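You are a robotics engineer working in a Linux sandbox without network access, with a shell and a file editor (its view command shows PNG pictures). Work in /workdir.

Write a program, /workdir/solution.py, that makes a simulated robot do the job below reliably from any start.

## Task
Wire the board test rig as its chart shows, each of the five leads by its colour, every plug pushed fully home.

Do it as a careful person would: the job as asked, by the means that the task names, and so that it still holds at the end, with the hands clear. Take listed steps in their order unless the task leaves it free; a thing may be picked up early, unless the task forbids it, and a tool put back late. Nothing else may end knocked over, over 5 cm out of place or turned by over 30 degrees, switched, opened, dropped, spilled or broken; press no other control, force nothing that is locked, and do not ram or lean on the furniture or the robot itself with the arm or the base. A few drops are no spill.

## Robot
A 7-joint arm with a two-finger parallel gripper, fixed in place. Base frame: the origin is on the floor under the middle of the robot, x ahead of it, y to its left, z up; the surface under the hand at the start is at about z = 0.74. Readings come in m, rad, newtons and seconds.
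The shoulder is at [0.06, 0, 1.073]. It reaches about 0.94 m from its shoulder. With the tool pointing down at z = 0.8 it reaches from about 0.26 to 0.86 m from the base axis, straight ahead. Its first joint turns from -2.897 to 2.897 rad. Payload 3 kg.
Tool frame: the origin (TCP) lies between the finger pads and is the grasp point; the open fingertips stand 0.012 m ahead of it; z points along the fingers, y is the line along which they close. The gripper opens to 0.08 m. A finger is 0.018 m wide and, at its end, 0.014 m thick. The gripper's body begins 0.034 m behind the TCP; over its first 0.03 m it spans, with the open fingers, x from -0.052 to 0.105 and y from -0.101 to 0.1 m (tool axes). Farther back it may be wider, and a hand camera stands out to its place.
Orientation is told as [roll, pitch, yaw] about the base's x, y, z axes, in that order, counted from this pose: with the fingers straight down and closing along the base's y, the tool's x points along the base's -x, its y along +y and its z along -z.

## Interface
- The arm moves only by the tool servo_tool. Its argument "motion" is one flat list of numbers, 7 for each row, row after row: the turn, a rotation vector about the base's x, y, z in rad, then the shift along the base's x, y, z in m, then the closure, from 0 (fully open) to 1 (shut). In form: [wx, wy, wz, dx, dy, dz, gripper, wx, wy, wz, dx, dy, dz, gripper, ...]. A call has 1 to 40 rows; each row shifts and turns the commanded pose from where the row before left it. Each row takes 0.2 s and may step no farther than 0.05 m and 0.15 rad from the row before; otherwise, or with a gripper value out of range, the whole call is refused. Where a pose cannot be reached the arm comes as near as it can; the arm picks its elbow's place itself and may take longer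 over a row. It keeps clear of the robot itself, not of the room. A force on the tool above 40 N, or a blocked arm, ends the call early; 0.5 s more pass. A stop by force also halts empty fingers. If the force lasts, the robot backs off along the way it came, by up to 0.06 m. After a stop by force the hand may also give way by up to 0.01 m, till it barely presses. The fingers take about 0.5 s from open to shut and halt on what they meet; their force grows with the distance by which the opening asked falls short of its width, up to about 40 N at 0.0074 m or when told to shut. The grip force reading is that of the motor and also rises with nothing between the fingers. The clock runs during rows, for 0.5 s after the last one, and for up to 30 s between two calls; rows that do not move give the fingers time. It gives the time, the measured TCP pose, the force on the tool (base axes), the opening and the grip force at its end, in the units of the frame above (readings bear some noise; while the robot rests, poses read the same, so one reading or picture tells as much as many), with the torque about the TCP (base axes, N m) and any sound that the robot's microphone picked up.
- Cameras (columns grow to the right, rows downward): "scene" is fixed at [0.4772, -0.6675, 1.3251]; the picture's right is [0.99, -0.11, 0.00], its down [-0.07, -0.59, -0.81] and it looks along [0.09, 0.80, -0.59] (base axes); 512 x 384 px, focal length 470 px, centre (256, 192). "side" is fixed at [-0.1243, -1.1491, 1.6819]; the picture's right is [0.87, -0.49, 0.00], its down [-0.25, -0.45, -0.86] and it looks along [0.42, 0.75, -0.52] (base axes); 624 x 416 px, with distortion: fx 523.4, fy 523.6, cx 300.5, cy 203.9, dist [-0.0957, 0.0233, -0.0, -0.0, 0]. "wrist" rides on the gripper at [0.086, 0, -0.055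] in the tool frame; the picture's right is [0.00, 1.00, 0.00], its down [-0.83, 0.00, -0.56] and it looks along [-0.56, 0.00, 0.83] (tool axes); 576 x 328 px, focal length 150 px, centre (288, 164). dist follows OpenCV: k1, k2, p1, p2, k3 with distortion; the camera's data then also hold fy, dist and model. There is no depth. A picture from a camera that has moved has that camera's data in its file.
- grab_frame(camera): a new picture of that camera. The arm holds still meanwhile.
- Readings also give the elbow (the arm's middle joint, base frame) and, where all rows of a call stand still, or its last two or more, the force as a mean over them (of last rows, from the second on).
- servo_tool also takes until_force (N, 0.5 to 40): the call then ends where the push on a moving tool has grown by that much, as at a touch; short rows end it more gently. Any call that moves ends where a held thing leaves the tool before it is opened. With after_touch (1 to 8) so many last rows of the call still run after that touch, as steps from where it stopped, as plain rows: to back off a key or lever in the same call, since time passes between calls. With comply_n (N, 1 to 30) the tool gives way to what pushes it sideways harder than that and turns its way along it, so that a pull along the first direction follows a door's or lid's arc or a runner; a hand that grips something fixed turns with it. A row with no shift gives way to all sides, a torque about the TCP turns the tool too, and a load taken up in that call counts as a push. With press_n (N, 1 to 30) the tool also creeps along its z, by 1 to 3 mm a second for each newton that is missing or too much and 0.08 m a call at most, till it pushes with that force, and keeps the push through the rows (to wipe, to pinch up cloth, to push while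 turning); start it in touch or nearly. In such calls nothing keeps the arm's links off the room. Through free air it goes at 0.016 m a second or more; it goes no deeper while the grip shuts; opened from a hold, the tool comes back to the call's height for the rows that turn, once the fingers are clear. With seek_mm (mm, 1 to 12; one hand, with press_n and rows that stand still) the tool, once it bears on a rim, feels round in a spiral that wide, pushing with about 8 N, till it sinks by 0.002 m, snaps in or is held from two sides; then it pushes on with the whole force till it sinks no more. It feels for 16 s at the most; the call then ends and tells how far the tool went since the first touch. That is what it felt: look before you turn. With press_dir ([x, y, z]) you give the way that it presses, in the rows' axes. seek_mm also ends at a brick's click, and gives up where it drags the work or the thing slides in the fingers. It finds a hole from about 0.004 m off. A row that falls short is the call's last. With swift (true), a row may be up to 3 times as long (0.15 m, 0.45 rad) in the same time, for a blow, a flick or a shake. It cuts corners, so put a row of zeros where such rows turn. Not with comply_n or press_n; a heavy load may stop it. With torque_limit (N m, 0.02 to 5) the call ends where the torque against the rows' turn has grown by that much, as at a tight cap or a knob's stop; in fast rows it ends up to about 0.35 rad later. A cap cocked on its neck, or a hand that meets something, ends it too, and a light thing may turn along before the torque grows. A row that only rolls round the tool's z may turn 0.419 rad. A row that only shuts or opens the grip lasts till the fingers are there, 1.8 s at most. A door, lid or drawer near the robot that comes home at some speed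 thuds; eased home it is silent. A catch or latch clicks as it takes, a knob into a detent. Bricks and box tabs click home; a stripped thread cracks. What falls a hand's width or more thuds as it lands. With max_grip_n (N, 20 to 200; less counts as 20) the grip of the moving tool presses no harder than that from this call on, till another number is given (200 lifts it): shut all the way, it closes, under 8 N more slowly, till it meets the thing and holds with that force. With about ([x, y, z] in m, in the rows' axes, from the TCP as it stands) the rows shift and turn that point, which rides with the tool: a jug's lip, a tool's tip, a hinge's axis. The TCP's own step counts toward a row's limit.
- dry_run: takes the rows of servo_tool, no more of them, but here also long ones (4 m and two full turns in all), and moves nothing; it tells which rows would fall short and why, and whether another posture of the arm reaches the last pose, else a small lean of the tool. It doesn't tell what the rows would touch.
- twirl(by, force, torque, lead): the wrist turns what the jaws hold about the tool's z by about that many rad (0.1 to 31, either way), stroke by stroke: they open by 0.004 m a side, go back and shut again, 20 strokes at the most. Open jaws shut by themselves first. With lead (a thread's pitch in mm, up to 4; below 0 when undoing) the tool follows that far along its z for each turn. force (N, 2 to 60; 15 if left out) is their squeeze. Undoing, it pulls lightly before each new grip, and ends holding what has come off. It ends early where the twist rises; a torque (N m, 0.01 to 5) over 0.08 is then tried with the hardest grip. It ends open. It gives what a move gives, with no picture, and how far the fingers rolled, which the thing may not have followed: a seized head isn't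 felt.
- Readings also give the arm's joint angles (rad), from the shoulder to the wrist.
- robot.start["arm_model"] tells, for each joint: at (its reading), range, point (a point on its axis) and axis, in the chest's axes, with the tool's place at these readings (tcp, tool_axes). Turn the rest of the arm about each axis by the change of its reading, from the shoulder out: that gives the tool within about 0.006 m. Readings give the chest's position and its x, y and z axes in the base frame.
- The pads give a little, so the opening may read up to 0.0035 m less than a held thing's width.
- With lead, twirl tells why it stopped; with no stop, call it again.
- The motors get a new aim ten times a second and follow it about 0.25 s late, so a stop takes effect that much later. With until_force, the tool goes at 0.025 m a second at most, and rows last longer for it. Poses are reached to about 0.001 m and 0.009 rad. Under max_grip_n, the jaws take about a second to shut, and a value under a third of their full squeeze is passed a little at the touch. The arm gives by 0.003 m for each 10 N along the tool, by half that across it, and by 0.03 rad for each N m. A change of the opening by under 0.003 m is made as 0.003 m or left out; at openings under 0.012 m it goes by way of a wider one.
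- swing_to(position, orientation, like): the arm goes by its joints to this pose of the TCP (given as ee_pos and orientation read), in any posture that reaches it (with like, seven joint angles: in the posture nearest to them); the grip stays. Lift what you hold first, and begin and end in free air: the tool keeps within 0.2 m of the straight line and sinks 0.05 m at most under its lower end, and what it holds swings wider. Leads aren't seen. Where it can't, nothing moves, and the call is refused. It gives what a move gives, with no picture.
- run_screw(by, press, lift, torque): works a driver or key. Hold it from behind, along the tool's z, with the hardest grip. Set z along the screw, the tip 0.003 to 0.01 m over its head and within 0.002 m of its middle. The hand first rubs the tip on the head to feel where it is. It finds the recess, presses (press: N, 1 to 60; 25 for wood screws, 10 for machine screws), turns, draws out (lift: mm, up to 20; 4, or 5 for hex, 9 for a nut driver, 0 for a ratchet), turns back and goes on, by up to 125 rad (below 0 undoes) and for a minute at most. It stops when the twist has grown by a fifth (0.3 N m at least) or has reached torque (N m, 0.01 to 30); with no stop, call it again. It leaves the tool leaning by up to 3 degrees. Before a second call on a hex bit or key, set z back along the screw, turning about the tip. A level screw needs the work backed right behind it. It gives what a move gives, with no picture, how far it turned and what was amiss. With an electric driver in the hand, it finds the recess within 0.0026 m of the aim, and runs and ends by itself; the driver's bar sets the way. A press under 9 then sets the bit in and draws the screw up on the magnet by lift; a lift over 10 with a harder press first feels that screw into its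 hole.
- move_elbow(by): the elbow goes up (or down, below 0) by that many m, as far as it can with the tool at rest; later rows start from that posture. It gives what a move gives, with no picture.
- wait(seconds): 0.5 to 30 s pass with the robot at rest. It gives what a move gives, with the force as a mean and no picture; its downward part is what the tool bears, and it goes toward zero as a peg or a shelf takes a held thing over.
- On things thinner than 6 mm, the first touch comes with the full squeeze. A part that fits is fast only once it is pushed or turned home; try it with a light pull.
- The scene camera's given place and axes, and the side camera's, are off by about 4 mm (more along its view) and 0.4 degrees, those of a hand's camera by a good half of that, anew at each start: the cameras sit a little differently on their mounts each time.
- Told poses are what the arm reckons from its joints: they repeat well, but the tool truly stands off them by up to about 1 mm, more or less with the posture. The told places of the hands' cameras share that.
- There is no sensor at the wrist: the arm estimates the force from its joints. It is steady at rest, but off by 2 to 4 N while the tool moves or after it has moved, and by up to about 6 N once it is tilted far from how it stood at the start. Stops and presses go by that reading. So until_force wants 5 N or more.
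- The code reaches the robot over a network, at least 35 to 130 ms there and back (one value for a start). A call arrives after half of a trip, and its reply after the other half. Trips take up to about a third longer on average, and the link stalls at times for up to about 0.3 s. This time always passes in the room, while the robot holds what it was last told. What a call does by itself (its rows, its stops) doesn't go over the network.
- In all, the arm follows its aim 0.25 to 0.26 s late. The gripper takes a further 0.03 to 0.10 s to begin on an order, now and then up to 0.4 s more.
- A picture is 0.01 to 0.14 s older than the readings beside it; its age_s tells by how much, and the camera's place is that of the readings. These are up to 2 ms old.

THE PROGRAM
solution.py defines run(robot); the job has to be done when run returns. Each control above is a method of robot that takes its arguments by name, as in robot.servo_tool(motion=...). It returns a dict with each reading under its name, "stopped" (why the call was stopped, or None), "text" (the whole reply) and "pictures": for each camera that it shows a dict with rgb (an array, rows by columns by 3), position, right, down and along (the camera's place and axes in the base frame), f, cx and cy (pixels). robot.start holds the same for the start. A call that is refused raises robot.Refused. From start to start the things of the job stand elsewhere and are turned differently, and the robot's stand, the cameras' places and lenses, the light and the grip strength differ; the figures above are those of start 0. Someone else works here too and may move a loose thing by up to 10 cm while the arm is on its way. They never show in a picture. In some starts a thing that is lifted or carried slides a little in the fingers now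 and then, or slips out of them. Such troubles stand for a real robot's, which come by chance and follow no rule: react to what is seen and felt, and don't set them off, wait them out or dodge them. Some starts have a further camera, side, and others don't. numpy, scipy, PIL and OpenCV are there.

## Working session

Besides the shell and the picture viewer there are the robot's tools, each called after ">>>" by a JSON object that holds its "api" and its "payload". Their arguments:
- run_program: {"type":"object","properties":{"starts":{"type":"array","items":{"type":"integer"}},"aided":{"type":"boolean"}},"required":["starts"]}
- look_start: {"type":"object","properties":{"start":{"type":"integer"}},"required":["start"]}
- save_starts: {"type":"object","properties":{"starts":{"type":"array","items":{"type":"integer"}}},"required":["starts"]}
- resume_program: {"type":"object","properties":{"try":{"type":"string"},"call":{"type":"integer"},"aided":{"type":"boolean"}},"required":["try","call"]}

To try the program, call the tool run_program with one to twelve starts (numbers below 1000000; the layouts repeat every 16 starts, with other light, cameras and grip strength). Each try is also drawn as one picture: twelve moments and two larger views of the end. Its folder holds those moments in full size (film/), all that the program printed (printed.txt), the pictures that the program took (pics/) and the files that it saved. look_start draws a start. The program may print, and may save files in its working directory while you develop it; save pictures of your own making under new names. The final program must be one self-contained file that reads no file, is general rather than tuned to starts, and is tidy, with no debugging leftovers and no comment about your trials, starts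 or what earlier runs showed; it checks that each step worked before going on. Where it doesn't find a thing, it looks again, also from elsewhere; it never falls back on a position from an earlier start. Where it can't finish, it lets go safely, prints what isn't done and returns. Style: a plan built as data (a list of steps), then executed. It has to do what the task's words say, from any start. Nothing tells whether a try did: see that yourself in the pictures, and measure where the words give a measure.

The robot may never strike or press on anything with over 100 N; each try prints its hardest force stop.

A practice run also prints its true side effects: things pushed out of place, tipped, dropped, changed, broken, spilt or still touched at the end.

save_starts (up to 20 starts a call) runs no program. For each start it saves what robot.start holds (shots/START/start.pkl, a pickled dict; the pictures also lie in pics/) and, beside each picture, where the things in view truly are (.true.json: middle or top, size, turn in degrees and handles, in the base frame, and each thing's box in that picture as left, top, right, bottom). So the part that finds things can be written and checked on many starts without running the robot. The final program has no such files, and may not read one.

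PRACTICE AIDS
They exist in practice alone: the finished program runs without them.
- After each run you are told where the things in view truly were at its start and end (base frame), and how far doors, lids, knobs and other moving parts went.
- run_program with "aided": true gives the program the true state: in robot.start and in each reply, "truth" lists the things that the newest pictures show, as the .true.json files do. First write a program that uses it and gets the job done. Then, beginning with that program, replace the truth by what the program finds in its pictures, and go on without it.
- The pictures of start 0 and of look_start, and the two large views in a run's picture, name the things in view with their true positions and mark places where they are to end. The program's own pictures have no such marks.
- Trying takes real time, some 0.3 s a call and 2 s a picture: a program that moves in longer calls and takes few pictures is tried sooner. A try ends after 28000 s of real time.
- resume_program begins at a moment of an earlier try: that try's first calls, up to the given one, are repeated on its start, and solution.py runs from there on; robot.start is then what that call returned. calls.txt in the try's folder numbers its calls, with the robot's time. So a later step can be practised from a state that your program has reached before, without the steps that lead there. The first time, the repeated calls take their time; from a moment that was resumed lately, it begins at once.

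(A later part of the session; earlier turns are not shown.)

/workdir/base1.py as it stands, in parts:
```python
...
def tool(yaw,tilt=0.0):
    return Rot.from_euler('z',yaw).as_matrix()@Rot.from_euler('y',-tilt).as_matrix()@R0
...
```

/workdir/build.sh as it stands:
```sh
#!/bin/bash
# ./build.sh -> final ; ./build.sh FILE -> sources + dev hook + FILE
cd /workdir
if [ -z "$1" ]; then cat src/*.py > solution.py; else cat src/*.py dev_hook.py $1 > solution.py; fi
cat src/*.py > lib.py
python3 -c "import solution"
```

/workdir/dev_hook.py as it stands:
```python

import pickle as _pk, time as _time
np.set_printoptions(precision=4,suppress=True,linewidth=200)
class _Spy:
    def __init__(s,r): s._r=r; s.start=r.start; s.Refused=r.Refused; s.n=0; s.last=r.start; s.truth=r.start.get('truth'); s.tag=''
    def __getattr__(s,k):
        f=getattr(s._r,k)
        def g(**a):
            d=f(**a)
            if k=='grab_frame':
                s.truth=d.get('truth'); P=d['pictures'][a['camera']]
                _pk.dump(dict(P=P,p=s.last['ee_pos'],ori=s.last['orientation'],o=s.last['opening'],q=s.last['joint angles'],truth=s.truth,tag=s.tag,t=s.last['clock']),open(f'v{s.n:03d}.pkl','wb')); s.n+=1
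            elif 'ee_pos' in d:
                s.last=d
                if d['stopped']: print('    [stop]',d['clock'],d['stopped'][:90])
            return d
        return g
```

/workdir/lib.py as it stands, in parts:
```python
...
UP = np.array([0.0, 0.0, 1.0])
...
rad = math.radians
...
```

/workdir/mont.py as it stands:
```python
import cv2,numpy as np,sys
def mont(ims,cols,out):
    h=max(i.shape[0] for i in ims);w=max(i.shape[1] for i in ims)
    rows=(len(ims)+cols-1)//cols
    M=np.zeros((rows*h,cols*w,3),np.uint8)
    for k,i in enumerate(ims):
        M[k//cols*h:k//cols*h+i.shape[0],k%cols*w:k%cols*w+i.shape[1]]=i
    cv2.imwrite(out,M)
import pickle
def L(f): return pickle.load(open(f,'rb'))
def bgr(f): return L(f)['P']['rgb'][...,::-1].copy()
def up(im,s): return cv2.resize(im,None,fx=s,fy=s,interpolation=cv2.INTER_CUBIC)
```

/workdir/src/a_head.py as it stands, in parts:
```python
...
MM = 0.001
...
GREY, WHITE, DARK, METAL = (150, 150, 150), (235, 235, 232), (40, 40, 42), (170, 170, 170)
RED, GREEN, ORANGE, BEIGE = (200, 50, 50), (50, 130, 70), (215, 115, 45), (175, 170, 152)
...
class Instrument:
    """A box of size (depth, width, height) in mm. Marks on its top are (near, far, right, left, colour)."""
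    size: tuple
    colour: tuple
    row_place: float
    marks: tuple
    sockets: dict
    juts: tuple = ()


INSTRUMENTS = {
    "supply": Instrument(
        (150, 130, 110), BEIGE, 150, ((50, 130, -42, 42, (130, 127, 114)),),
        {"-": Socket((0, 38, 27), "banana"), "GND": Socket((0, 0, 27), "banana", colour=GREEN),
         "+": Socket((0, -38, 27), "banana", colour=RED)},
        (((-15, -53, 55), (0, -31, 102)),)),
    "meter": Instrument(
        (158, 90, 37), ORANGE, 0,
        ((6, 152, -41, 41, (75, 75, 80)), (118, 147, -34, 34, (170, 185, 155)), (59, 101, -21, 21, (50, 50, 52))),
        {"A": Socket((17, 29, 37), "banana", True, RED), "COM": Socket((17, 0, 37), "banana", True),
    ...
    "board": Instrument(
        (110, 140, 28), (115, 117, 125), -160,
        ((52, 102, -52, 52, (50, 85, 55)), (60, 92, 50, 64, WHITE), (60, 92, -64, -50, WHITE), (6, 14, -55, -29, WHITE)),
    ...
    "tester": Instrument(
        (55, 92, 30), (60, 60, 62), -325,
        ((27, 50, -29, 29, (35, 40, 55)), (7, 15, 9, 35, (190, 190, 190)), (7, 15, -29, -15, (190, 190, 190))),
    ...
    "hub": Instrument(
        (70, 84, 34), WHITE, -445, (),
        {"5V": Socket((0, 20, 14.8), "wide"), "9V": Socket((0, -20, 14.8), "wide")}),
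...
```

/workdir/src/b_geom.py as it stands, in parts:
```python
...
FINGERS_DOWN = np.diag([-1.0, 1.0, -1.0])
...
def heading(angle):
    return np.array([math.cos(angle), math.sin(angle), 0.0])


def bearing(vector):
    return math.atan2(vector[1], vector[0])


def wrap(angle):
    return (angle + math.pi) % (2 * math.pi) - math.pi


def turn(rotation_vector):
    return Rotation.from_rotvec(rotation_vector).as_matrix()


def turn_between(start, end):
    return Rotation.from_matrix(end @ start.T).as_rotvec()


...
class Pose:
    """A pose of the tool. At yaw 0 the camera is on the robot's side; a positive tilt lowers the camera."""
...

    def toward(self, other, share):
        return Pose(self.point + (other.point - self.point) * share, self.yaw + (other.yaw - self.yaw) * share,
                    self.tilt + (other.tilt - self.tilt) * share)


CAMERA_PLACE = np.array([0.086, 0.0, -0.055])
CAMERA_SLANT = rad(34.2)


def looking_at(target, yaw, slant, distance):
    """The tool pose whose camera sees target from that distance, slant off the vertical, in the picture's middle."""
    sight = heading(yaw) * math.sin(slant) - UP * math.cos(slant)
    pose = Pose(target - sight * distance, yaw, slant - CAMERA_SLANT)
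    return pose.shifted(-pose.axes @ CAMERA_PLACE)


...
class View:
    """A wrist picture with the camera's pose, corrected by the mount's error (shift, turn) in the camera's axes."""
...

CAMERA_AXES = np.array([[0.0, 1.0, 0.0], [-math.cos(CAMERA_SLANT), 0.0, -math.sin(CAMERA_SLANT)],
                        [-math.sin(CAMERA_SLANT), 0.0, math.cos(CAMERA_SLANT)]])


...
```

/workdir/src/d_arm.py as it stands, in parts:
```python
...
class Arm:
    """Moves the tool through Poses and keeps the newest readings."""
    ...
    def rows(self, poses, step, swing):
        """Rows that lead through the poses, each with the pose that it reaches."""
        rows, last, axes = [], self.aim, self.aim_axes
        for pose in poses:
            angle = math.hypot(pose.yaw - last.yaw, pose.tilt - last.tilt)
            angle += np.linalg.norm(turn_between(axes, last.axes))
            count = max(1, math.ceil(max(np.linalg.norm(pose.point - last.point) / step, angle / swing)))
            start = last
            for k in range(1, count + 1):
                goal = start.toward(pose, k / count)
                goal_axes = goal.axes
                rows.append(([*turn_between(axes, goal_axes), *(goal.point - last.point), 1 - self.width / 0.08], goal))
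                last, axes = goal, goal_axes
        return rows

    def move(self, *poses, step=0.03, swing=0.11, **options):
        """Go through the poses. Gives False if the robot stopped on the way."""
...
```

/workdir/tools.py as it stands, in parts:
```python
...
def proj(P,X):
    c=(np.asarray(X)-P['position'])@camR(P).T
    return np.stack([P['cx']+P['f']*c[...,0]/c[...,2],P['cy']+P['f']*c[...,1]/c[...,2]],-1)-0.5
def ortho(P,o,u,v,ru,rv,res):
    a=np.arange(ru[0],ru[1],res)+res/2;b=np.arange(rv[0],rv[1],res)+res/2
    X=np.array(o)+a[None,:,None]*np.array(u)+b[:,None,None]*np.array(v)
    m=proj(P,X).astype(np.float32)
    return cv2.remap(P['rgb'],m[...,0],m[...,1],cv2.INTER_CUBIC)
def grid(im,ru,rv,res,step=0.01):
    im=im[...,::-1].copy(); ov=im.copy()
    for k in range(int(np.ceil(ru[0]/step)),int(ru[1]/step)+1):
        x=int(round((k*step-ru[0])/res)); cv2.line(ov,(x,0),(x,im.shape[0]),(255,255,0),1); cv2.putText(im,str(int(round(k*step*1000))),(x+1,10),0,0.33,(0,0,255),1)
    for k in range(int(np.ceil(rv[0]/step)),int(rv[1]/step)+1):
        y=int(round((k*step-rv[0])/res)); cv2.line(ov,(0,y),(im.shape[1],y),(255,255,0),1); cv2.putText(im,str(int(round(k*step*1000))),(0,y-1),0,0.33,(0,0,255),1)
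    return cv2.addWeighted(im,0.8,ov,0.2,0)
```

```bash
cd /workdir && cat runs/005_start0/printed.txt | cut -c1-220 | head -60; python3 -c "
from tools import *
from scipy.spatial.transform import Rotation as Ro
ims=[]
for f in ['runs/005_start0/s0.pkl','runs/005_start0/s1.pkl','runs/005_start0/s2.pkl','runs/005_start0/s3.pkl','runs/003_start0/s0.pkl','runs/003_start0/s1.pkl']:
    d=L(f); P=d['P']; c=proj(P,np.array(d['p'])+[0,0,0.04]).round().astype(int); print(f,d['p'],d['ori'],P['rgb'].shape)
    im=np.pad(P['rgb'][...,::-1],((80,80),(80,80),(0,0)))
    ims.append(up(im[c[1]+80-65:c[1]+80+65,c[0]+80-75:c[0]+80+75],3))
mont(ims,3,'v/m.png')
"
```

```text
 [0.5311 0.2713 0.8206] err [-0.1 -0.7  0.6] [ 0.001 -0.    -0.001] [-0.8 -0.7 -0.2] [-0.05, -0.18, 0.22] 0.0346 0.1 []
[0.562, 0.674, 0.159, 1.796, -0.667, 1.349, -0.454]
 [0.5312 0.2717 0.7628] err [ 0.  -0.3  0.8] [ 0.    -0.001 -0.004] [ 1.1 -2.7 -1.3] [-0.17, -0.11, 0.13] 0.0346 0.2 []
STOP stopped in row 12: the force on the tool changed by as much as was asked; the commanded pose now lies on the row's line, as far along as the tool got
touch [0.5313 0.2716 0.7548] err [0. 0. 0.] [0. 0. 0.] [-0.2 -1.  -0.7] [-0.07, -0.02, 0.16] 0.0346 0.0 []
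 [0.531  0.2718 0.756 ] err [-0.2 -0.2  0.2] [ 0.     0.    -0.002] [-0.4 -1.1  0.7] [0.09, -0.02, 0.07] 0.0346 0.1 []
grip [0.531  0.2718 0.7559] err [-0.2 -0.2  0.1] [ 0.     0.    -0.002] [-0.1 -1.4  1.2] [0.14, 0.0, 0.05] 0.0112 40.3 []
    [([0.489, 0.262, 0.746], 179.0, 90), ([0.531, 0.261, 0.746], 179.0, 90)]
 [0.5305 0.2716 0.7998] err [-0.7 -0.4 -0.2] [ 0.     0.001 -0.003] [-0.6 -0.2 -1.3] [-0.17, -0.23, 0.08] 0.0112 39.7 []
    [([0.489, 0.262, 0.746], 179.0, 90), ([0.53, 0.261, 0.79], 179.0, 90)]
 [0.6732 0.2186 0.8374] err [-0.2 -0.5  0.4] [-0.004 -0.001  0.   ] [ 1.3 -2.  -1.5] [-0.1, -0.06, 0.08] 0.0112 39.8 []
    [([0.564, 0.271, 0.753], 85.0, 62), ([0.683, 0.219, 0.826], 90.0, 1)]
at [0.673  0.2192 0.8175] err [-0.4  0.1  0.5] [-0.005  0.001  0.   ] [ 1.9 -3.  -1.6] [0.06, -0.11, 0.21] 0.0112 40.1 []
    [([0.564, 0.271, 0.753], 85.0, 62), ([0.683, 0.219, 0.806], 90.0, 1)]
0 [0.6731 0.2194 0.8159] err [-0.3  0.3  0.4] [-0.005  0.003  0.   ] [ 0.8 -2.6 -0.7] [0.08, -0.13, 0.2] 0.0112 40.2 []
1 [0.6731 0.2185 0.8142] err [-0.3 -0.6  0.2] [-0.005  0.001  0.   ] [ 2.5 -3.2 -0.2] [0.08, 0.07, 0.24] 0.0112 39.8 []
2 [0.6731 0.219  0.8125] err [-0.3 -0.1 -0. ] [-0.005  0.001  0.   ] [ 0.8 -2.1 -1.4] [0.04, -0.06, 0.15] 0.0112 40.4 []
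3 [0.6735 0.2188 0.8107] err [ 0.1 -0.3 -0.3] [-0.005  0.003  0.   ] [ 1.6 -2.3 -1.4] [0.04, -0.01, 0.22] 0.0112 39.9 []
4 [0.6733 0.2194 0.8098] err [-0.1  0.3  0.3] [-0.004  0.002  0.001] [ 2.6 -1.8 -0.5] [0.18, -0.18, 0.18] 0.0112 40.3 []
5 [0.6736 0.2192 0.8086] err [0.2 0.1 0.6] [-0.004  0.002  0.001] [ 1.3 -2.7  3.1] [0.18, -0.03, 0.25] 0.0112 39.6 []
6 [0.6734 0.2194 0.8079] err [0.  0.3 1.4] [-0.004  0.     0.001] [ 0.2 -2.4  5. ] [0.19, -0.12, 0.23] 0.0112 40.5 []
7 [0.6734 0.2193 0.807 ] err [0.  0.2 2. ] [-0.004  0.    -0.001] [-0.1 -3.1  7.2] [0.18, -0.07, 0.27] 0.0112 40.1 []
8 [0.6734 0.2193 0.8045] err [0.  0.2 1. ] [-0.004  0.001  0.001] [ 2.2 -1.5  1.6] [0.15, -0.15, 0.29] 0.0112 39.6 []
9 [0.6734 0.2193 0.804 ] err [0.  0.2 2. ] [-0.004  0.    -0.001] [ 0.8 -3.4  5. ] [0.19, -0.09, 0.33] 0.0112 40.2 []
10 [0.6736 0.2193 0.8037] err [0.2 0.2 3.2] [-0.004  0.    -0.001] [ 0.1 -3.4  5.7] [0.21, -0.21, 0.33] 0.0112 39.9 []
11 [0.6735 0.2193 0.8032] err [0.1 0.2 4.2] [-0.002 -0.002  0.002] [-0.3 -3.7  8.2] [0.19, -0.19, 0.36] 0.0112 40.0 []
12 [0.6734 0.2193 0.8026] err [0.  0.2 5.1] [-0.002 -0.004 -0.   ] [-0.5 -4.9  9.2] [0.22, -0.22, 0.41] 0.0112 39.9 []
13 [0.6734 0.2193 0.8022] err [0.  0.2 6.2] [-0.002 -0.004 -0.   ] [-0.4 -5.  12.1] [0.24, -0.14, 0.43] 0.0112 39.3 []
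14 [0.6732 0.2194 0.8016] err [-0.2  0.3  7.1] [-0.001 -0.006  0.001] [-1.4 -4.9 14. ] [0.15, -0.17, 0.39] 0.0112 39.8 []
15 [0.6734 0.2193 0.7977] err [0.  0.2 4.7] [-0.002 -0.004 -0.   ] [-0.9 -2.5 11. ] [0.02, -0.21, 0.29] 0.0112 40.1 []
16 [0.6733 0.2192 0.7977] err [-0.1  0.1  6.2] [-0.001 -0.006  0.001] [-1.4 -2.8 13.1] [0.01, -0.2, 0.3] 0.0112 40.3 []
17 [0.6733 0.2192 0.7977] err [-0.1  0.1  7.7] [ 0.    -0.007  0.   ] [-2.5 -3.4 17.2] [0.01, -0.19, 0.29] 0.0112 39.8 []
18 [0.6733 0.2192 0.7977] err [-0.1  0.1  9.2] [-0.    -0.009 -0.002] [-2.7 -3.4 19.1] [-0.02, -0.18, 0.29] 0.0112 39.4 []
19 [0.6732 0.2192 0.7976] err [-0.2  0.1 10.6] [ 0.001 -0.011 -0.001] [-3.7 -3.9 23.4] [-0.02, -0.16, 0.28] 0.0112 40.3 []
20 [0.6732 0.2192 0.7976] err [-0.2  0.1 12.1] [ 0.001 -0.011 -0.003] [-3.9 -4.  25.5] [-0.04, -0.17, 0.28] 0.0112 40.0 []
    [([0.564, 0.271, 0.753], 85.0, 62), ([0.683, 0.219, 0.787], 90.0, 0)]
[0.993, 0.908, -0.616, 2.143, 0.073, -0.449, 0.667]
 [0.6727 0.2189 0.7972] err [-0.5 -0.3  0.1] [-0.003  0.     0.001] [ 0.1 -3.1  0.2] [0.13, -0.12, 0.24] 0.0203 0.1 []
    [([0.564, 0.271, 0.753], 85.0, 62), ([0.683, 0.219, 0.787], 90.0, 0)]
    [([0.564, 0.271, 0.753], 85.0, 62), ([0.683, 0.219, 0.787], 90.0, 0)]
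 [0.5749 0.2698 0.8205] err [-0.1 -0.2  0.5] [-0.    -0.     0.003] [-2.7 -1.  -0.8] [0.08, -0.21, -0.12] 0.0343 0.1 []
[0.457, 0.89, -0.119, 1.381, 0.393, 1.623, 0.297]
STOP stopped in row 3: the force on the tool passed its limit at 43 N (the readings are from after the stop); the commanded pose is now the measured one
 [0.5826 0.2707 0.7739] err [0. 0. 0.] [0. 0. 0.] [-2.7  0.3 -0.8] [-0.12, -0.12, 0.11] 0.0343 0.1 []
STOP stopped in row 4: the force on the tool changed by as much as was asked; the commanded pose now lies on the row's line, as far along as the tool got
touch [0.5818 0.2713 0.7747] err [0. 0. 0.] [0. 0. 0.] [-5.3 -1.4  0.1] [0.13, -0.53, -0.23] 0.0343 0.2 []
 [0.5743 0.2701 0.7757] err [-0.7  0.1 -0. ] [-0.001  0.013 -0.001] [-1.6 -0.3 -1.7] [0.11, -0.14, -0.2] 0.0343 0.0 []
grip [0.5745 0.27   0.7758] err [-0.5 -0.   0.1] [-0.001  0.013 -0.001] [-1.4 -0.2 -1.5] [0.09, -0.12, -0.19] 0.0 29.2 []
    [([0.564, 0.262, 0.75], 109.0, 69), ([0.683, 0.219, 0.787], 90.0, 0)]
 [0.5742 0.2697 0.7998] err [-0.8 -0.3 -0.2] [-0.001  0.013 -0.001] [-2.4  0.9 -3. ] [0.0, -0.05, -0.07] 0.0 29.3 []
    [([0.564, 0.264, 0.751], 105.0, 68), ([0.683, 0.219, 0.787], 90.0, 0)]
 [0.6143 0.3014 0.8174] err [-0.6 -0.8  0.9] [ 0.003 -0.011  0.008] [-0.4 -2.8 -2.8] [0.1, -0.36, 0.07] 0.0 29.0 []
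    [([0.564, 0.264, 0.752], 104.0, 68), ([0.683, 0.219, 0.787], 90.0, 0)]
at [0.6546 0.3009 0.7973] err [-0.3 -1.3  0.8] [ 0.003 -0.011  0.004] [-1.3 -3.3 -2.9] [-0.02, -0.4, 0.19] 0.0 29.2 []
    [([0.565, 0.265, 0.752], 101.0, 72), ([0.683, 0.219, 0.787], 90.0, 0)]
0 [0.6561 0.3011 0.7979] err [-0.3 -1.1  1.4] [ 0.003 -0.011  0.004] [-1.  -2.  -1.1] [-0.07, -0.22, 0.09] 0.0 28.7 []
1 [0.6575 0.301  0.7978] err [-0.4 -1.2  1.3] [ 0.003 -0.011  0.004] [ 2.1 -4.2 -2.6] [0.07, -0.17, 0.26] 0.0 29.4 []
2 [0.6592 0.3008 0.7981] err [-0.2 -1.4  1.6] [ 0.004 -0.011  0.005] [ 0.7 -3.1 -2.8] [0.03, -0.31, 0.2] 0.0 29.2 []
3 [0.6603 0.3008 0.7968] err [-0.6 -1.4  0.3] [ 0.004 -0.011  0.005] [ 0.3 -1.2 -0.9] [-0.13, -0.18, 0.16] 0.0 28.9 []
4 [0.6623 0.3015 0.7973] err [-0.1 -0.7  0.8] [ 0.004 -0.011  0.003] [-1.1 -3.7 -2.1] [0.01, -0.42, 0.26] 0.0 28.8 []Traceback (most recent call last):
  File "<string>", line 6, in <module>
    d=L(f); P=d['P']; c=proj(P,np.array(d['p'])+[0,0,0.04]).round().astype(int); print(f,d['p'],d['ori'],P['rgb'].shape)
                                                                                                ~^^^^^^^
KeyError: 'ori'
```

View /workdir/v/m.png

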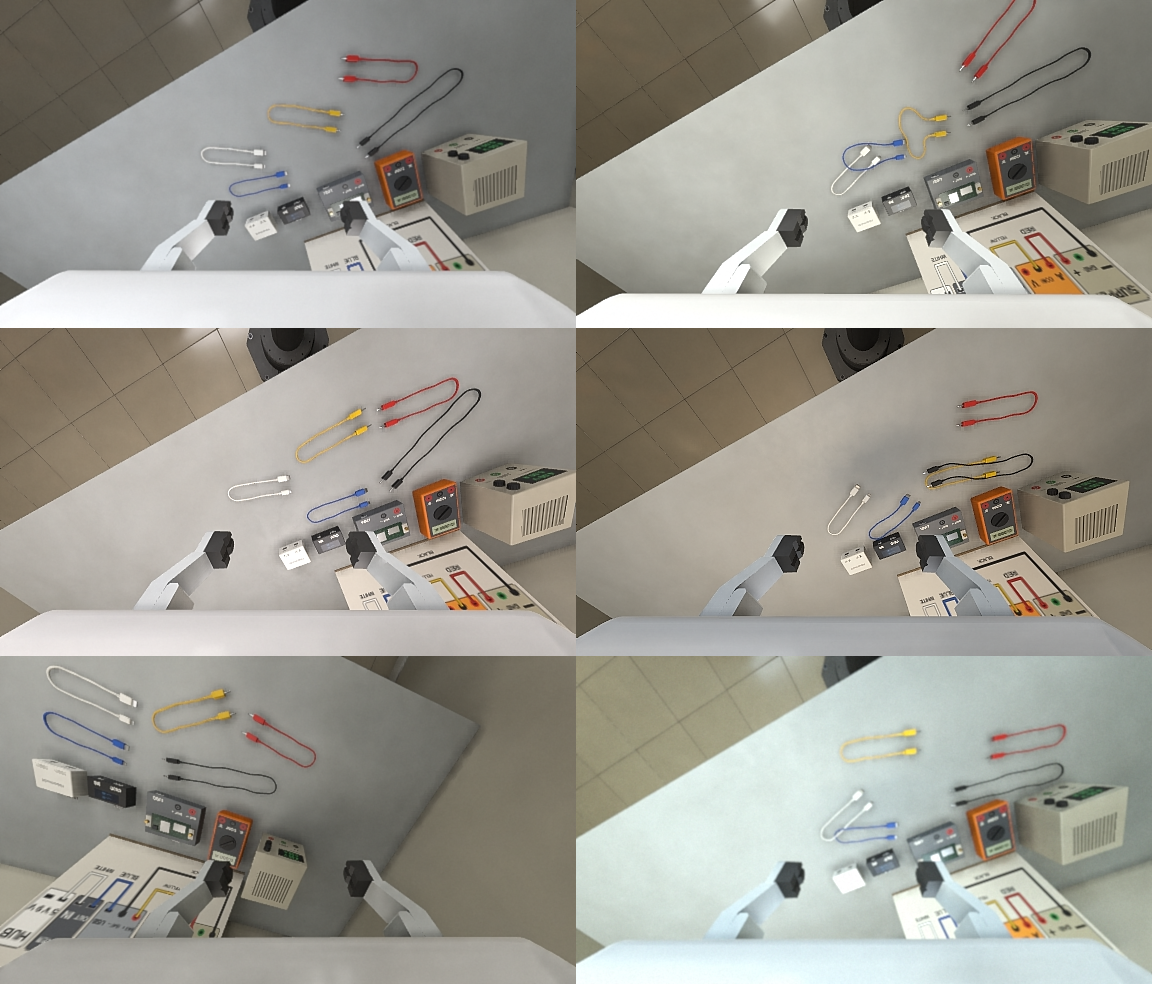

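```bash
cd /workdir && sed -i 's/1 - self.width \/ 0.08\], goal/max(0.0, 1 - self.width \/ 0.08)], goal/' src/d_arm.py && cat > exp.py <<'E'

def run(robot):
    robot=_Spy(robot); arm=Arm(robot)
    S=robot.start['pictures']['scene']; c=np.array(S['position']); a=np.array(S['along'])
    p=c+a*0.40-UP*0.03
    arm.width=0.03
    for yaw,tilt in ((0,0),(-40,0),(-90,0),(-90,30),(-90,-35),(90,0),(90,35),(180,0)):
        arm.move(Pose(p,rad(yaw),rad(tilt))); arm.move(arm.aim); print(np.round(arm.point-p,4),arm.joints)
        robot.grab_frame(camera='scene')
E
./build.sh exp.py
```

```text
(no output)
```

>>> {"api": "run_program", "payload": {"starts": [0]}}

```text
start 0: the program ran to its end; ended at 31 s after 24 calls; force stops 0; side effects: none; picture: runs/008_start0/film.png
truly, at the start (base frame, m): red test lead middle [0.512, 0.359, 0.743]; red banana plug middle [0.489, 0.262, 0.746], turned 179.0 degrees; red banana plug middle [0.531, 0.261, 0.746], turned 179.0 degrees; yellow test lead middle [0.467, 0.023, 0.743]; yellow banana plug middle [0.458, 0.128, 0.746], turned -7.0 degrees; yellow banana plug middle [0.5, 0.123, 0.746], turned -7.0 degrees; black test lead middle [0.59, 0.277, 0.742]; black banana plug middle [0.601, 0.125, 0.746], turned -168.0 degrees; black banana plug middle [0.642, 0.134, 0.746], turned -168.0 degrees; white usb lead middle [0.462, -0.226, 0.742]; white wide usb plug middle [0.474, -0.129, 0.744], turned -20.0 degrees; white small usb plug middle [0.514, -0.144, 0.744], turned -20.0 degrees; blue usb lead middle [0.569, -0.185, 0.742]; blue wide usb plug middle [0.583, -0.085, 0.744], turned -20.0 degrees; blue small usb plug middle [0.622, -0.099, 0.744], turned -20.0 degrees
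truly, at the end (base frame, m): red test lead middle [0.512, 0.359, 0.743]; red banana plug middle [0.489, 0.262, 0.746], turned 179.0 degrees; red banana plug middle [0.531, 0.261, 0.746], turned 179.0 degrees; yellow test lead middle [0.467, 0.023, 0.743]; yellow banana plug middle [0.458, 0.128, 0.746], turned -7.0 degrees; yellow banana plug middle [0.5, 0.123, 0.746], turned -7.0 degrees; black test lead middle [0.59, 0.277, 0.742]; black banana plug middle [0.601, 0.125, 0.746], turned -168.0 degrees; black banana plug middle [0.642, 0.134, 0.746], turned -168.0 degrees; white usb lead middle [0.462, -0.226, 0.742]; white wide usb plug middle [0.474, -0.129, 0.744], turned -20.0 degrees; white small usb plug middle [0.514, -0.144, 0.744], turned -20.0 degrees; blue usb lead middle [0.569, -0.185, 0.742]; blue wide usb plug middle [0.583, -0.085, 0.744], turned -20.0 degrees; blue small usb plug middle [0.622, -0.099, 0.744], turned -20.0 degrees
[ 0.0001 -0.0009 -0.0004] [-0.316  0.087 -0.344  1.998  0.031  1.061 -0.677]
[-0.0003 -0.0014 -0.0003] [-0.291  0.087 -0.37   1.998  0.031  1.061  0.021]
[-0.0001 -0.0009 -0.0004] [-0.26   0.091 -0.403  1.997  0.038  1.065  0.888]
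[-0.0004 -0.0005 -0.0003] [-0.197 -0.024 -0.37   2.218 -0.663  0.764  1.447]
[-0.     -0.0012 -0.0005] [-0.469  0.379 -0.398  1.609  0.525  1.679  0.613]
[-0.     -0.0012 -0.0009] [-0.469  0.086 -0.19   1.995  0.023  1.065 -2.239]
[-0.     -0.0012  0.0001] [-0.637  0.358 -0.194  1.616  0.463  1.651 -2.482]
[-0.0001 -0.0009 -0.0006] [-1.803  0.216  1.21   1.993 -0.225  1.08  -3.636]
```

```bash
cd /workdir && cat > hv.py <<'E'
from tools import *
from scipy.spatial.transform import Rotation as Ro
ims=[]
for k,(u,v) in ((0,(0,2)),(2,(1,2)),(3,(1,2)),(4,(1,2)),(6,(1,2)),(7,(0,2))):
    d=L(f'runs/008_start0/v{k:03d}.pkl'); P=d['P']; R=Ro.from_euler('xyz',d['ori']).as_matrix()@np.diag([-1,1,-1.])
    ru=(-0.125,0.125); rv=(-0.15,0.03)
    im=ortho(P,d['p'],R[:,u],R[:,v],ru,rv,0.0005)
    ims.append(grid(im,ru,rv,0.0005,0.02))
    print(k,((P['position']-np.array(d['p']))@R).round(3))
mont(ims,2,'v/m.png')
E
python3 hv.py
```

```text
0 [ 0.038 -0.32  -0.266]
2 [-0.32  -0.038 -0.266]
3 [-0.41  -0.038 -0.072]
4 [-0.108 -0.036 -0.402]
6 [ 0.11   0.037 -0.401]
7 [-0.035  0.319 -0.267]
```

View /workdir/v/m.png

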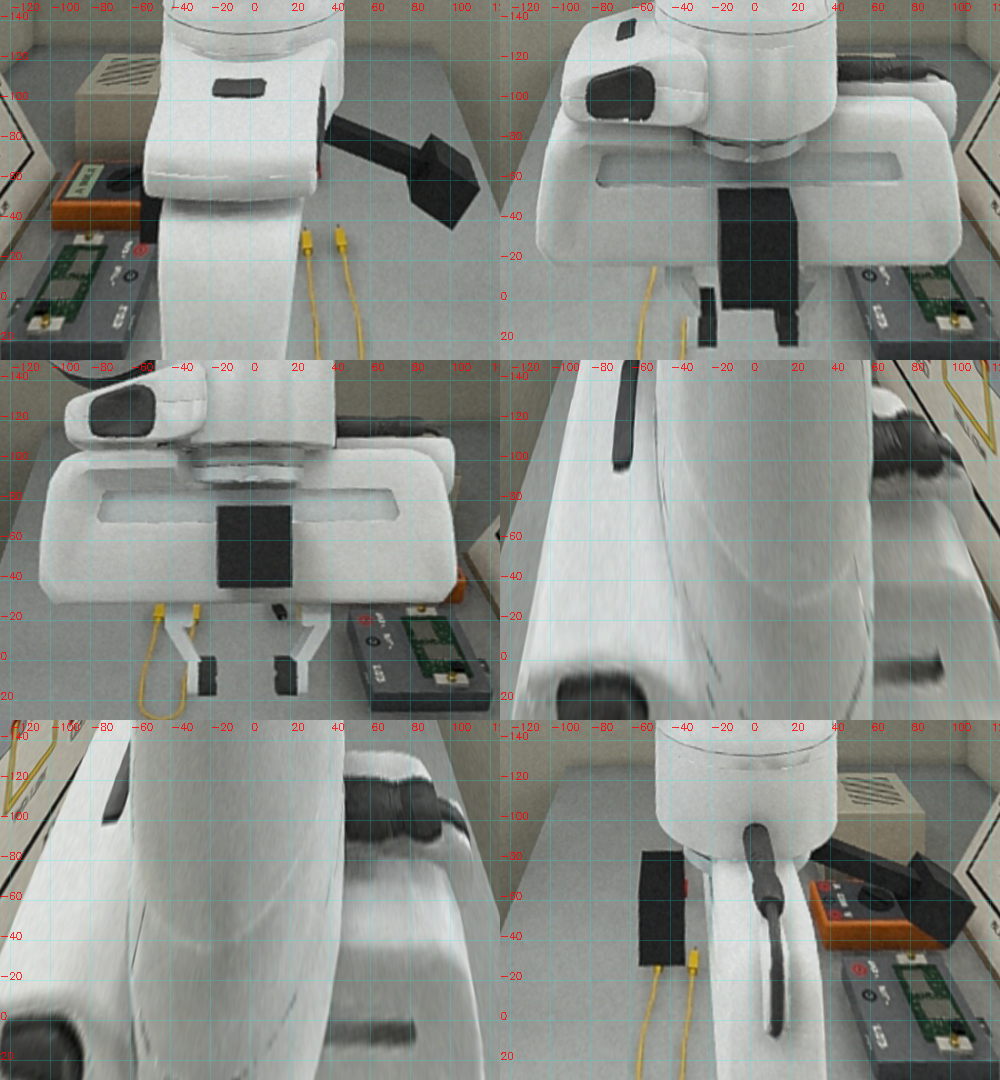

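```bash
cd /workdir
cat > lay.py <<'E'
from tools import *
import json
ims=[]
for s in range(16):
    st=L(f'shots/{s}/start.pkl'); P=st['pictures']['scene']
    T=json.load(open(f'shots/{s}/pics/000_scene.true.json'))
    T=T['things'] if isinstance(T,dict) and 'things' in T else T
    pl=[t for t in T if 'plug' in t['name']]
    c=np.mean([t['centre'] for t in pl],0); a=np.pi/4 if np.arctan2(c[1],c[0])>0.4 else 0
    u=np.array([np.sin(a),-np.cos(a),0]); v=-np.array([np.cos(a),np.sin(a),0])
    c[2]=0.744
    im=ortho(P,c,u,v,(-0.42,0.42),(-0.22,0.2),0.0018)[...,::-1].copy()
    cv2.putText(im,str(s),(3,18),0,0.6,(0,255,0),2); ims.append(im)
mont(ims,3,'v/m.png')
E
python3 lay.py
```

```text
(no output)
```

View /workdir/v/m.png

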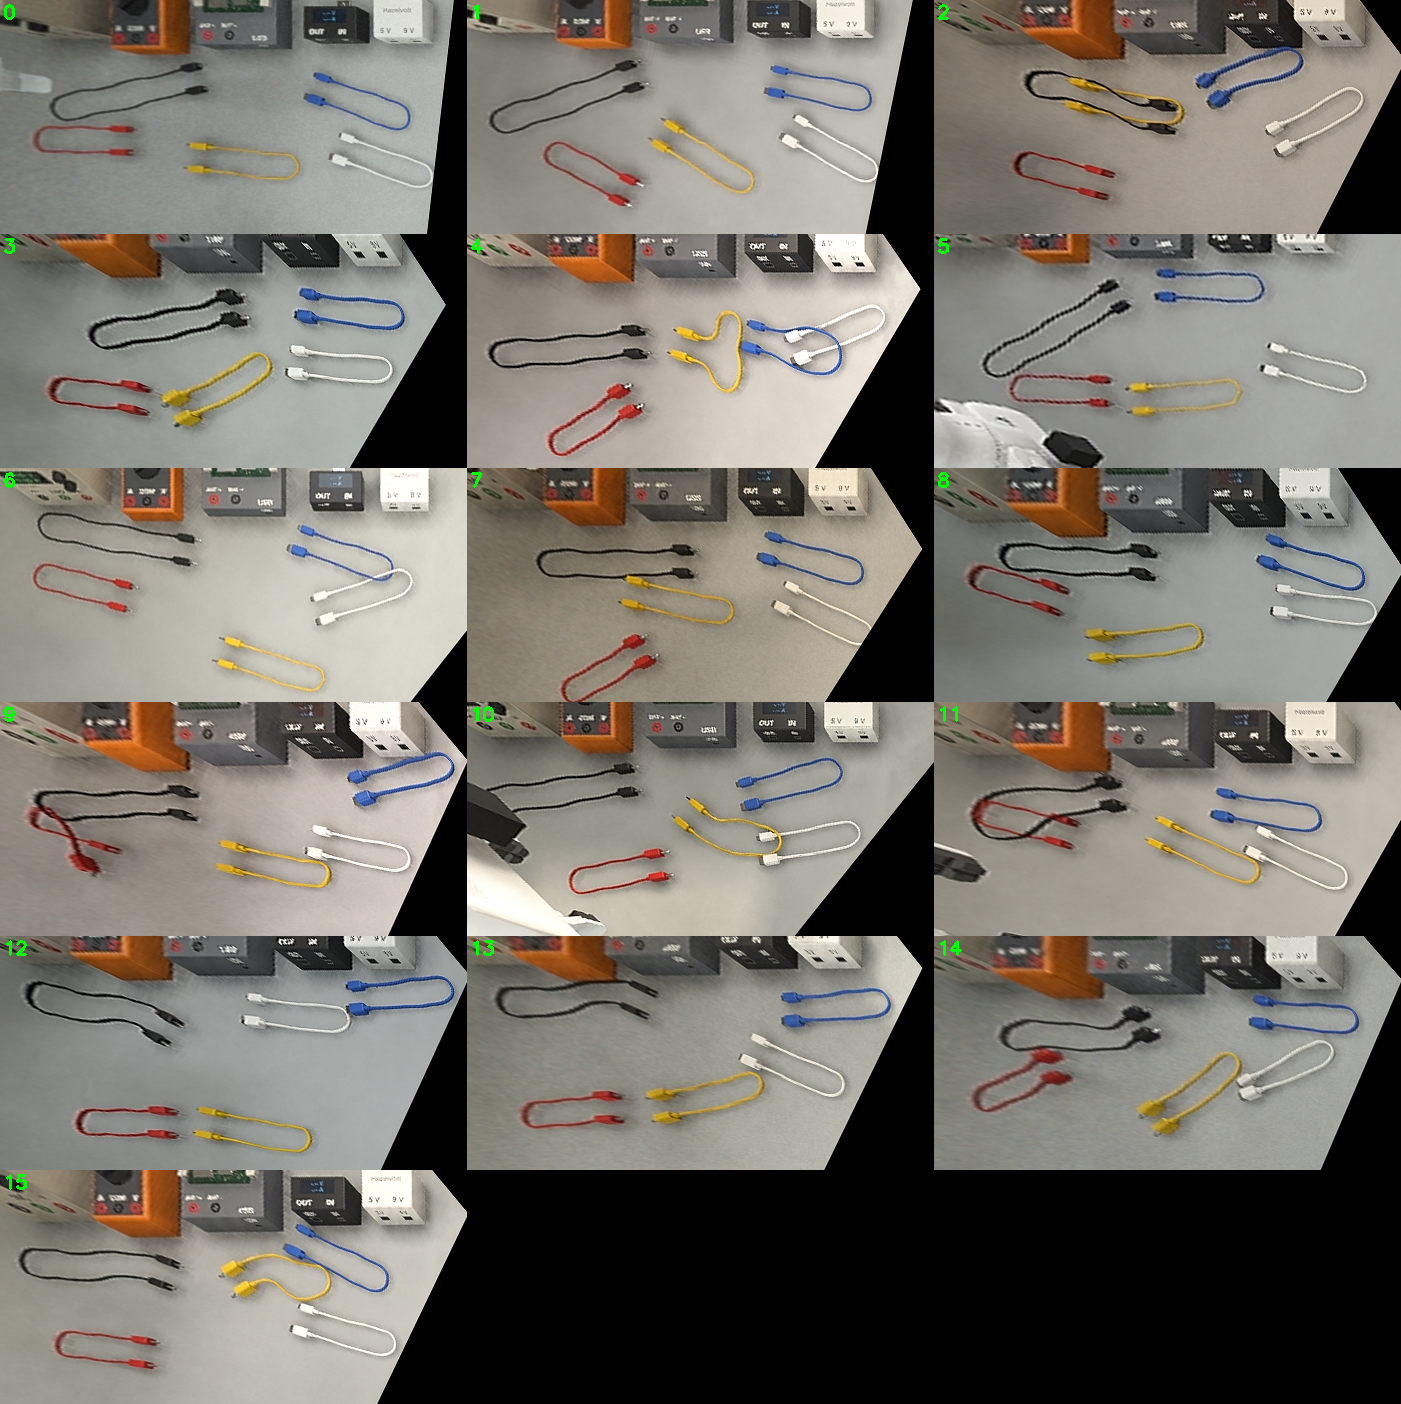

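```bash
cd /workdir && python3 - <<'E'
import re
s=open('src/a_head.py').read()
s=s.replace('''    """A box of size (depth, width, height) in mm. Marks on its top are (near, far, right, left, colour)."""''','''    """A box of size (depth, width, height) in mm, with its usual place (depth, left) beside the meter.

    Marks on its top are (near, far, right, left, colour); juts are boxes (low, high) that stand out from it.
    """''')
s=s.replace("row_place: float","row_place: tuple")
s=s.replace("BEIGE, 150,","BEIGE, (29, 150),").replace("ORANGE, 0,\n","ORANGE, (0, 0),\n").replace("125), -160,","125), (9, -160),").replace("62), -325,","62), (19, -325),").replace("WHITE, -445,","WHITE, (19, -445),")
s=s.rstrip()+'''
CHART_BOX = (165, -520, 0), (330, 300, 280)


@dataclass(frozen=True)
class PlugKind:
    """Length, width and height (m) of a plug's body and of its pin."""
    name: str
    body: tuple
    pin: tuple


PLUG_KINDS = {kind.name: kind for kind in (
    PlugKind("banana", (0.035, 0.012, 0.012), (0.015, 0.004, 0.004)),
    PlugKind("wide", (0.033, 0.016, 0.009), (0.010, 0.012, 0.0045)),
    PlugKind("small", (0.030, 0.013, 0.008), (0.008, 0.0083, 0.0025)))}


@dataclass(frozen=True)
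class Lead:
    """A lead's colour, its cable's length (m), and the two sockets that the chart gives it, in working order."""
    name: str
    colour: tuple
    length: float
    ends: tuple


CHART = (
    Lead("blue", (45, 85, 175), 0.30, (("board", "USB"), ("tester", "OUT"))),
    Lead("white", WHITE, 0.30, (("tester", "IN"), ("hub", "5V"))),
    Lead("red", RED, 0.29, (("supply", "+"), ("meter", "A"))),
    Lead("yellow", (215, 175, 55), 0.32, (("board", "BAT+"), ("meter", "COM"))),
    Lead("black", DARK, 0.50, (("supply", "-"), ("board", "BAT-"))),
)

'''
open('src/a_head.py','w').write(s)

s=open('src/b_geom.py').read()
s=s.replace('''    def toward(self, other, share):''','''    def at_height(self, height):
        return self.shifted(UP * (height - self.point[2]))

    def within_wrist(self):
        """The same pose, with the yaw that lies nearest to the middle of the wrist's range."""
        middle = bearing(self.point) + rad(45)
        return replace(self, yaw=middle + wrap(self.yaw - middle))

    def toward(self, other, share):''')
s=s.replace('''CAMERA_PLACE = np.array''','''def between(start, end, step, swing):
    """Poses after start up to end, at most step (m) and swing (rad) apart."""
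    angle = math.hypot(end.yaw - start.yaw, end.tilt - start.tilt)
    count = max(1, math.ceil(max(np.linalg.norm(end.point - start.point) / step, angle / swing)))
    return [start.toward(end, k / count) for k in range(1, count + 1)]


@dataclass(frozen=True)
class Plug:
    """A plug's pose: the middle of its body's front, its pin's bearing, and how far the pin dips below level."""
    kind: PlugKind
    shoulder: np.ndarray
    yaw: float
    dip: float = 0.0

    @property
    def axes(self):
        """Columns: along the pin, to its left, and above it."""
        return turn(UP * self.yaw) @ turn([0.0, self.dip, 0.0])

    def point(self, ahead, left=0.0, above=0.0):
        return self.shoulder + self.axes @ (ahead, left, above)

    @property
    def middle(self):
        return self.point(-self.kind.body[0] / 2)

    def shifted(self, shift):
        return replace(self, shoulder=self.shoulder + shift)


@dataclass(frozen=True)
class Hold:
    """How a plug sits in the fingers: its shoulder in the tool's axes, and its pin's slope from the tool's x to z."""
    shoulder: np.ndarray
    slope: float

    @classmethod
    def of(cls, slope, back, above):
        """The hold whose grasp point lies back from the plug's shoulder and above its axis."""
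        along = np.array([math.cos(slope), 0.0, math.sin(slope)])
        down = np.array([-along[2], 0.0, along[0]]) * math.copysign(1.0, along[0])
        return cls(along * back + down * above, slope)

    def pose_for(self, plug):
        """The tool's pose that goes with this pose of the plug."""
        if self.slope < math.pi / 2:
            pose = Pose(plug.shoulder, plug.yaw + math.pi, plug.dip - self.slope)
        else:
            pose = Pose(plug.shoulder, plug.yaw, math.pi - self.slope - plug.dip)
        return pose.shifted(-pose.axes @ self.shoulder).within_wrist()

    def plug_at(self, pose, kind):
        """The plug's pose that goes with this pose of the tool."""
        shoulder = pose.point + pose.axes @ self.shoulder
        if self.slope < math.pi / 2:
            return Plug(kind, shoulder, pose.yaw + math.pi, pose.tilt + self.slope)
        return Plug(kind, shoulder, pose.yaw, math.pi - self.slope - pose.tilt)


CAMERA_PLACE = np.array''',1)
s=s.replace("    return pose.shifted(-pose.axes @ CAMERA_PLACE)\n","    return pose.shifted(-pose.axes @ CAMERA_PLACE).within_wrist()\n")
open('src/b_geom.py','w').write(s)
E
cat > src/c_room.py <<'E'

# ---------------------------------------------------------------- keeping clear of things

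def block(xs, ys, zs, step=9):
    """Points (m) on the faces of a box whose extents are given in mm."""
    ticks = [np.linspace(low, high, math.ceil(abs(high - low) / step) + 1) for low, high in (xs, ys, zs)]
    grid = np.stack(np.meshgrid(*ticks, indexing="ij"), -1)
    skin = np.ones(grid.shape[:3], bool)
    skin[1:-1, 1:-1, 1:-1] = False
    return grid[skin] * MM


def rings(*sections):
    """Points (m) on circles round the tool's z, given as (z, radius) in mm."""
    return np.array([heading(angle) * radius + UP * z for z, radius in sections
                     for angle in np.radians(np.arange(0, 360, 15))]) * MM


CAMERA_BODY = CAMERA_PLACE + block((-16, 16), (-14, 14), (-25, 1)) @ CAMERA_AXES
HAND_BODY = np.concatenate([
    block((-20, 20), (-102, 102), (-34, -55), 11), block((-31, 31), (-102, 102), (-58, -100), 16),
    block((-52, -30), (-16, 16), (-45, -81)), CAMERA_BODY,
    block((0, 88), (-30, 30), (-108, -150), 20) @ turn(UP * rad(135)),
    rings((-105, 46), (-125, 46), (-150, 70), (-180, 95), (-215, 100), (-260, 100))])
FINGER = np.concatenate([block((-9, 9), (0, 14), (12, -6), 6), block((-10, 10), (8, 27), (-20, -34))])


def finger_points(opening):
    finger = FINGER + (0.0, opening / 2, 0.0)
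    return np.concatenate([finger, finger * (1, -1, 1)])


def cargo_points(hold, kind):
    """Points of a held plug in the tool's axes."""
    level = Pose(np.zeros(3), 0.0)
    plug = hold.plug_at(level, kind)
    return np.array([plug.point(ahead) for ahead in np.linspace(-kind.body[0], kind.pin[0], 6)]) @ level.axes


@dataclass(frozen=True)
class Box:
    origin: np.ndarray
    axes: np.ndarray
    low: np.ndarray
    high: np.ndarray

    @classmethod
    def on(cls, placement, low, high):
        return cls(placement.foot, placement.axes, np.array(low) * MM, np.array(high) * MM)

    @classmethod
    def around(cls, plug):
        length, width, height = plug.kind.body
        return cls(plug.shoulder, plug.axes, -np.array([length + 0.008, width / 2, height / 2]),
                   np.array([0.0, width / 2, height / 2]))

    def distance(self, points):
        local = (points - self.origin) @ self.axes
        beyond = np.maximum(self.low - local, local - self.high)
        return np.linalg.norm(np.maximum(beyond, 0.0), axis=-1) + np.minimum(beyond.max(axis=-1), 0.0)

    def corners(self):
        picks = np.array([[k & 1, k >> 1 & 1, k >> 2] for k in range(8)])
        return self.origin + np.where(picks, self.high, self.low) @ self.axes.T


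class Room:
    """The bench, the instruments and the plugs that are already in their sockets."""

    def __init__(self, placements):
        self.placements = placements
        self.row = placements["meter"]
        self.table = float(np.mean([placement.foot[2] for placement in placements.values()]))
        self.seated = {}
        self.fixtures = [Box.on(self.row, *CHART_BOX)]
        for name, placement in placements.items():
            depth, width, height = INSTRUMENTS[name].size
            case = (0, -width / 2, 0), (depth, width / 2, height)
            self.fixtures += [Box.on(placement, *extent) for extent in (case,) + INSTRUMENTS[name].juts]

    def seat(self, end, swivel=0.0):
        """The pose of a plug that is home in this socket. One that stands upright may be swivelled."""
        placement, socket = self.placements[end[0]], INSTRUMENTS[end[0]].sockets[end[1]]
        yaw, dip = (placement.yaw + math.pi + swivel, math.pi / 2) if socket.on_top else (placement.yaw, 0.0)
        return Plug(PLUG_KINDS[socket.kind], placement.point(socket.place), yaw, dip)

    def gap(self, points):
        """How near the points come to anything but the bench."""
        boxes = self.fixtures + [Box.around(plug) for plug in self.seated.values()]
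        return min(box.distance(points).min() for box in boxes)

    def clearance(self, pose, opening, cargo=None):
        """How near the hand, and what it holds, comes to anything. The fingers may go down to the bench."""
        parts = [HAND_BODY, finger_points(opening)] + ([] if cargo is None else [cargo])
        points = pose.point + np.concatenate(parts) @ pose.axes.T
        return min(self.gap(points), points[:len(HAND_BODY), 2].min() - self.table)

    def way_clear(self, poses, opening, cargo, margin):
        return all(self.clearance(pose, opening, cargo) >= margin
                   for start, end in zip(poses, poses[1:]) for pose in between(start, end, 0.015, 0.15))

    def route(self, start, goal, opening, floor, cargo=None):
        """The lowest clear way up, across and down to goal that crosses at least floor over the bench, or None."""
        ends = min(self.clearance(start, opening, cargo), self.clearance(goal, opening, cargo))
        margin = min(0.008, ends - 0.0015)
        for rise, pull in ((0, 0), (0.02, 0), (0, 0.05), (0.02, 0.05), (0.05, 0), (0.03, 0.1), (0.1, 0), (0.17, 0)):
            height = max(start.point[2], goal.point[2], self.table + floor) + rise
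            out = -self.row.axes[:, 0] * pull
            way = [start.at_height(height), start.at_height(height).shifted(out),
                   goal.at_height(height).shifted(out), goal.at_height(height), goal]
            if self.way_clear([start] + way, opening, cargo, margin):
                return way
        return None

E
cat > src/d_arm.py <<'E'

# ---------------------------------------------------------------- the arm

FULL_OPENING = 0.08


class Trouble(Exception):
    """A step did not work."""


class Arm:
    """Moves the tool through Poses and keeps the newest readings."""

    def __init__(self, robot):
        self.robot = robot
        self.mount = np.zeros(6)
        self.width = FULL_OPENING
        self.aim = Pose(np.zeros(3), 0.0)
        self.read(robot.start)
        self.take_measured()

    def read(self, reply):
        self.point = np.array(reply["ee_pos"], float)
        self.axes = Rotation.from_euler("xyz", reply["orientation"]).as_matrix() @ FINGERS_DOWN
        self.force = np.array(reply["force"], float)
        self.opening = reply["opening"]
        self.stopped = reply["stopped"]

    @property
    def pose(self):
        """The measured pose."""
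        yaw = self.aim.yaw + wrap(bearing(self.axes[:, 1]) - math.pi / 2 - self.aim.yaw)
        fingers = self.axes[:, 2]
        return Pose(self.point, yaw, math.atan2(fingers @ heading(yaw), -fingers[2]))

    def take_measured(self):
        """Count the next rows from where the tool is."""
        self.aim, self.aim_axes = self.pose, self.axes

    def rows(self, poses):
        """The rows that lead from pose to pose."""
        rows, point, axes = [], self.aim.point, self.aim_axes
        closure = min(1.0, max(0.0, 1 - self.width / FULL_OPENING))
        for pose in poses:
            rows += [*turn_between(axes, pose.axes), *(pose.point - point), closure]
            point, axes = pose.point, pose.axes
        return [float(x) for x in rows]

    def steps(self, poses, step, swing):
        return [pose for start, end in zip((self.aim, *poses), poses) for pose in between(start, end, step, swing)]

    def can_reach(self, *poses):
        """Whether the arm can follow this way from where it is."""
        try:
            reply = self.robot.dry_run(motion=self.rows(self.steps(poses, 0.4, 1.2)))
        except self.robot.Refused:
            return False
        return "fall short" not in reply["text"]

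    def move(self, *poses, step=0.03, swing=0.11, **options):
        """Go through the poses. Gives False if the arm stopped or fell short on the way."""
        way = self.steps(poses, step, swing)
        if np.linalg.norm(turn_between(self.aim_axes, self.aim.axes)) > 0.03:
            way = [self.aim] + way
        for first in range(0, len(way), 40):
            batch = way[first:first + 40]
            self.read(self.robot.servo_tool(motion=self.rows(batch), **options))
            self.aim, self.aim_axes = batch[-1], batch[-1].axes
            if self.stopped or self.is_off_aim():
                self.take_measured()
                return False
        return True

    def is_off_aim(self):
        yielded = np.linalg.norm(self.force) * 0.0006
        return (np.linalg.norm(self.point - self.aim.point) > 0.005 + yielded
                or np.linalg.norm(turn_between(self.axes, self.aim_axes)) > 0.08)

    def go(self, *poses, **options):
        if not self.move(*poses, **options):
            raise Trouble(self.stopped or "the arm fell short of its goal")

    def settle(self, goal):
        """Bring the measured pose to the goal."""
        self.go(goal, step=0.008, swing=0.05)
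        for _ in range(3):
            if np.linalg.norm(self.point - goal.point) < 0.0004:
                break
            self.take_measured()
            self.go(goal)
        self.take_measured()

    def grip(self, width):
        self.width = width
        self.move(self.aim, self.aim, self.aim)

    def press(self, direction, force, **options):
        """Creep along direction until the tool pushes with that force."""
        self.read(self.robot.servo_tool(motion=self.rows([self.aim] * 8), press_n=force,
                                        press_dir=[float(x) for x in direction], **options))
        self.take_measured()

    def look(self):
        self.move(self.aim)
        picture = self.robot.grab_frame(camera="wrist")["pictures"]["wrist"]
        return View(picture, self.mount, self.opening)

E
python3 - <<'E'
s=open('/workdir/src/b_geom.py').read()
blk='''CAMERA_AXES = np.array([[0.0, 1.0, 0.0], [-math.cos(CAMERA_SLANT), 0.0, -math.sin(CAMERA_SLANT)],
                        [-math.sin(CAMERA_SLANT), 0.0, math.cos(CAMERA_SLANT)]])
'''
s=s.replace(blk+'\n\n','').replace('CAMERA_SLANT = rad(34.2)\n','CAMERA_SLANT = rad(34.2)\n'+blk)
open('/workdir/src/b_geom.py','w').write(s)
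E
grep -n "reach\|short" runs/003_start0/printed.txt | head -5 | cut -c1-400
```

```text
(no output)
```

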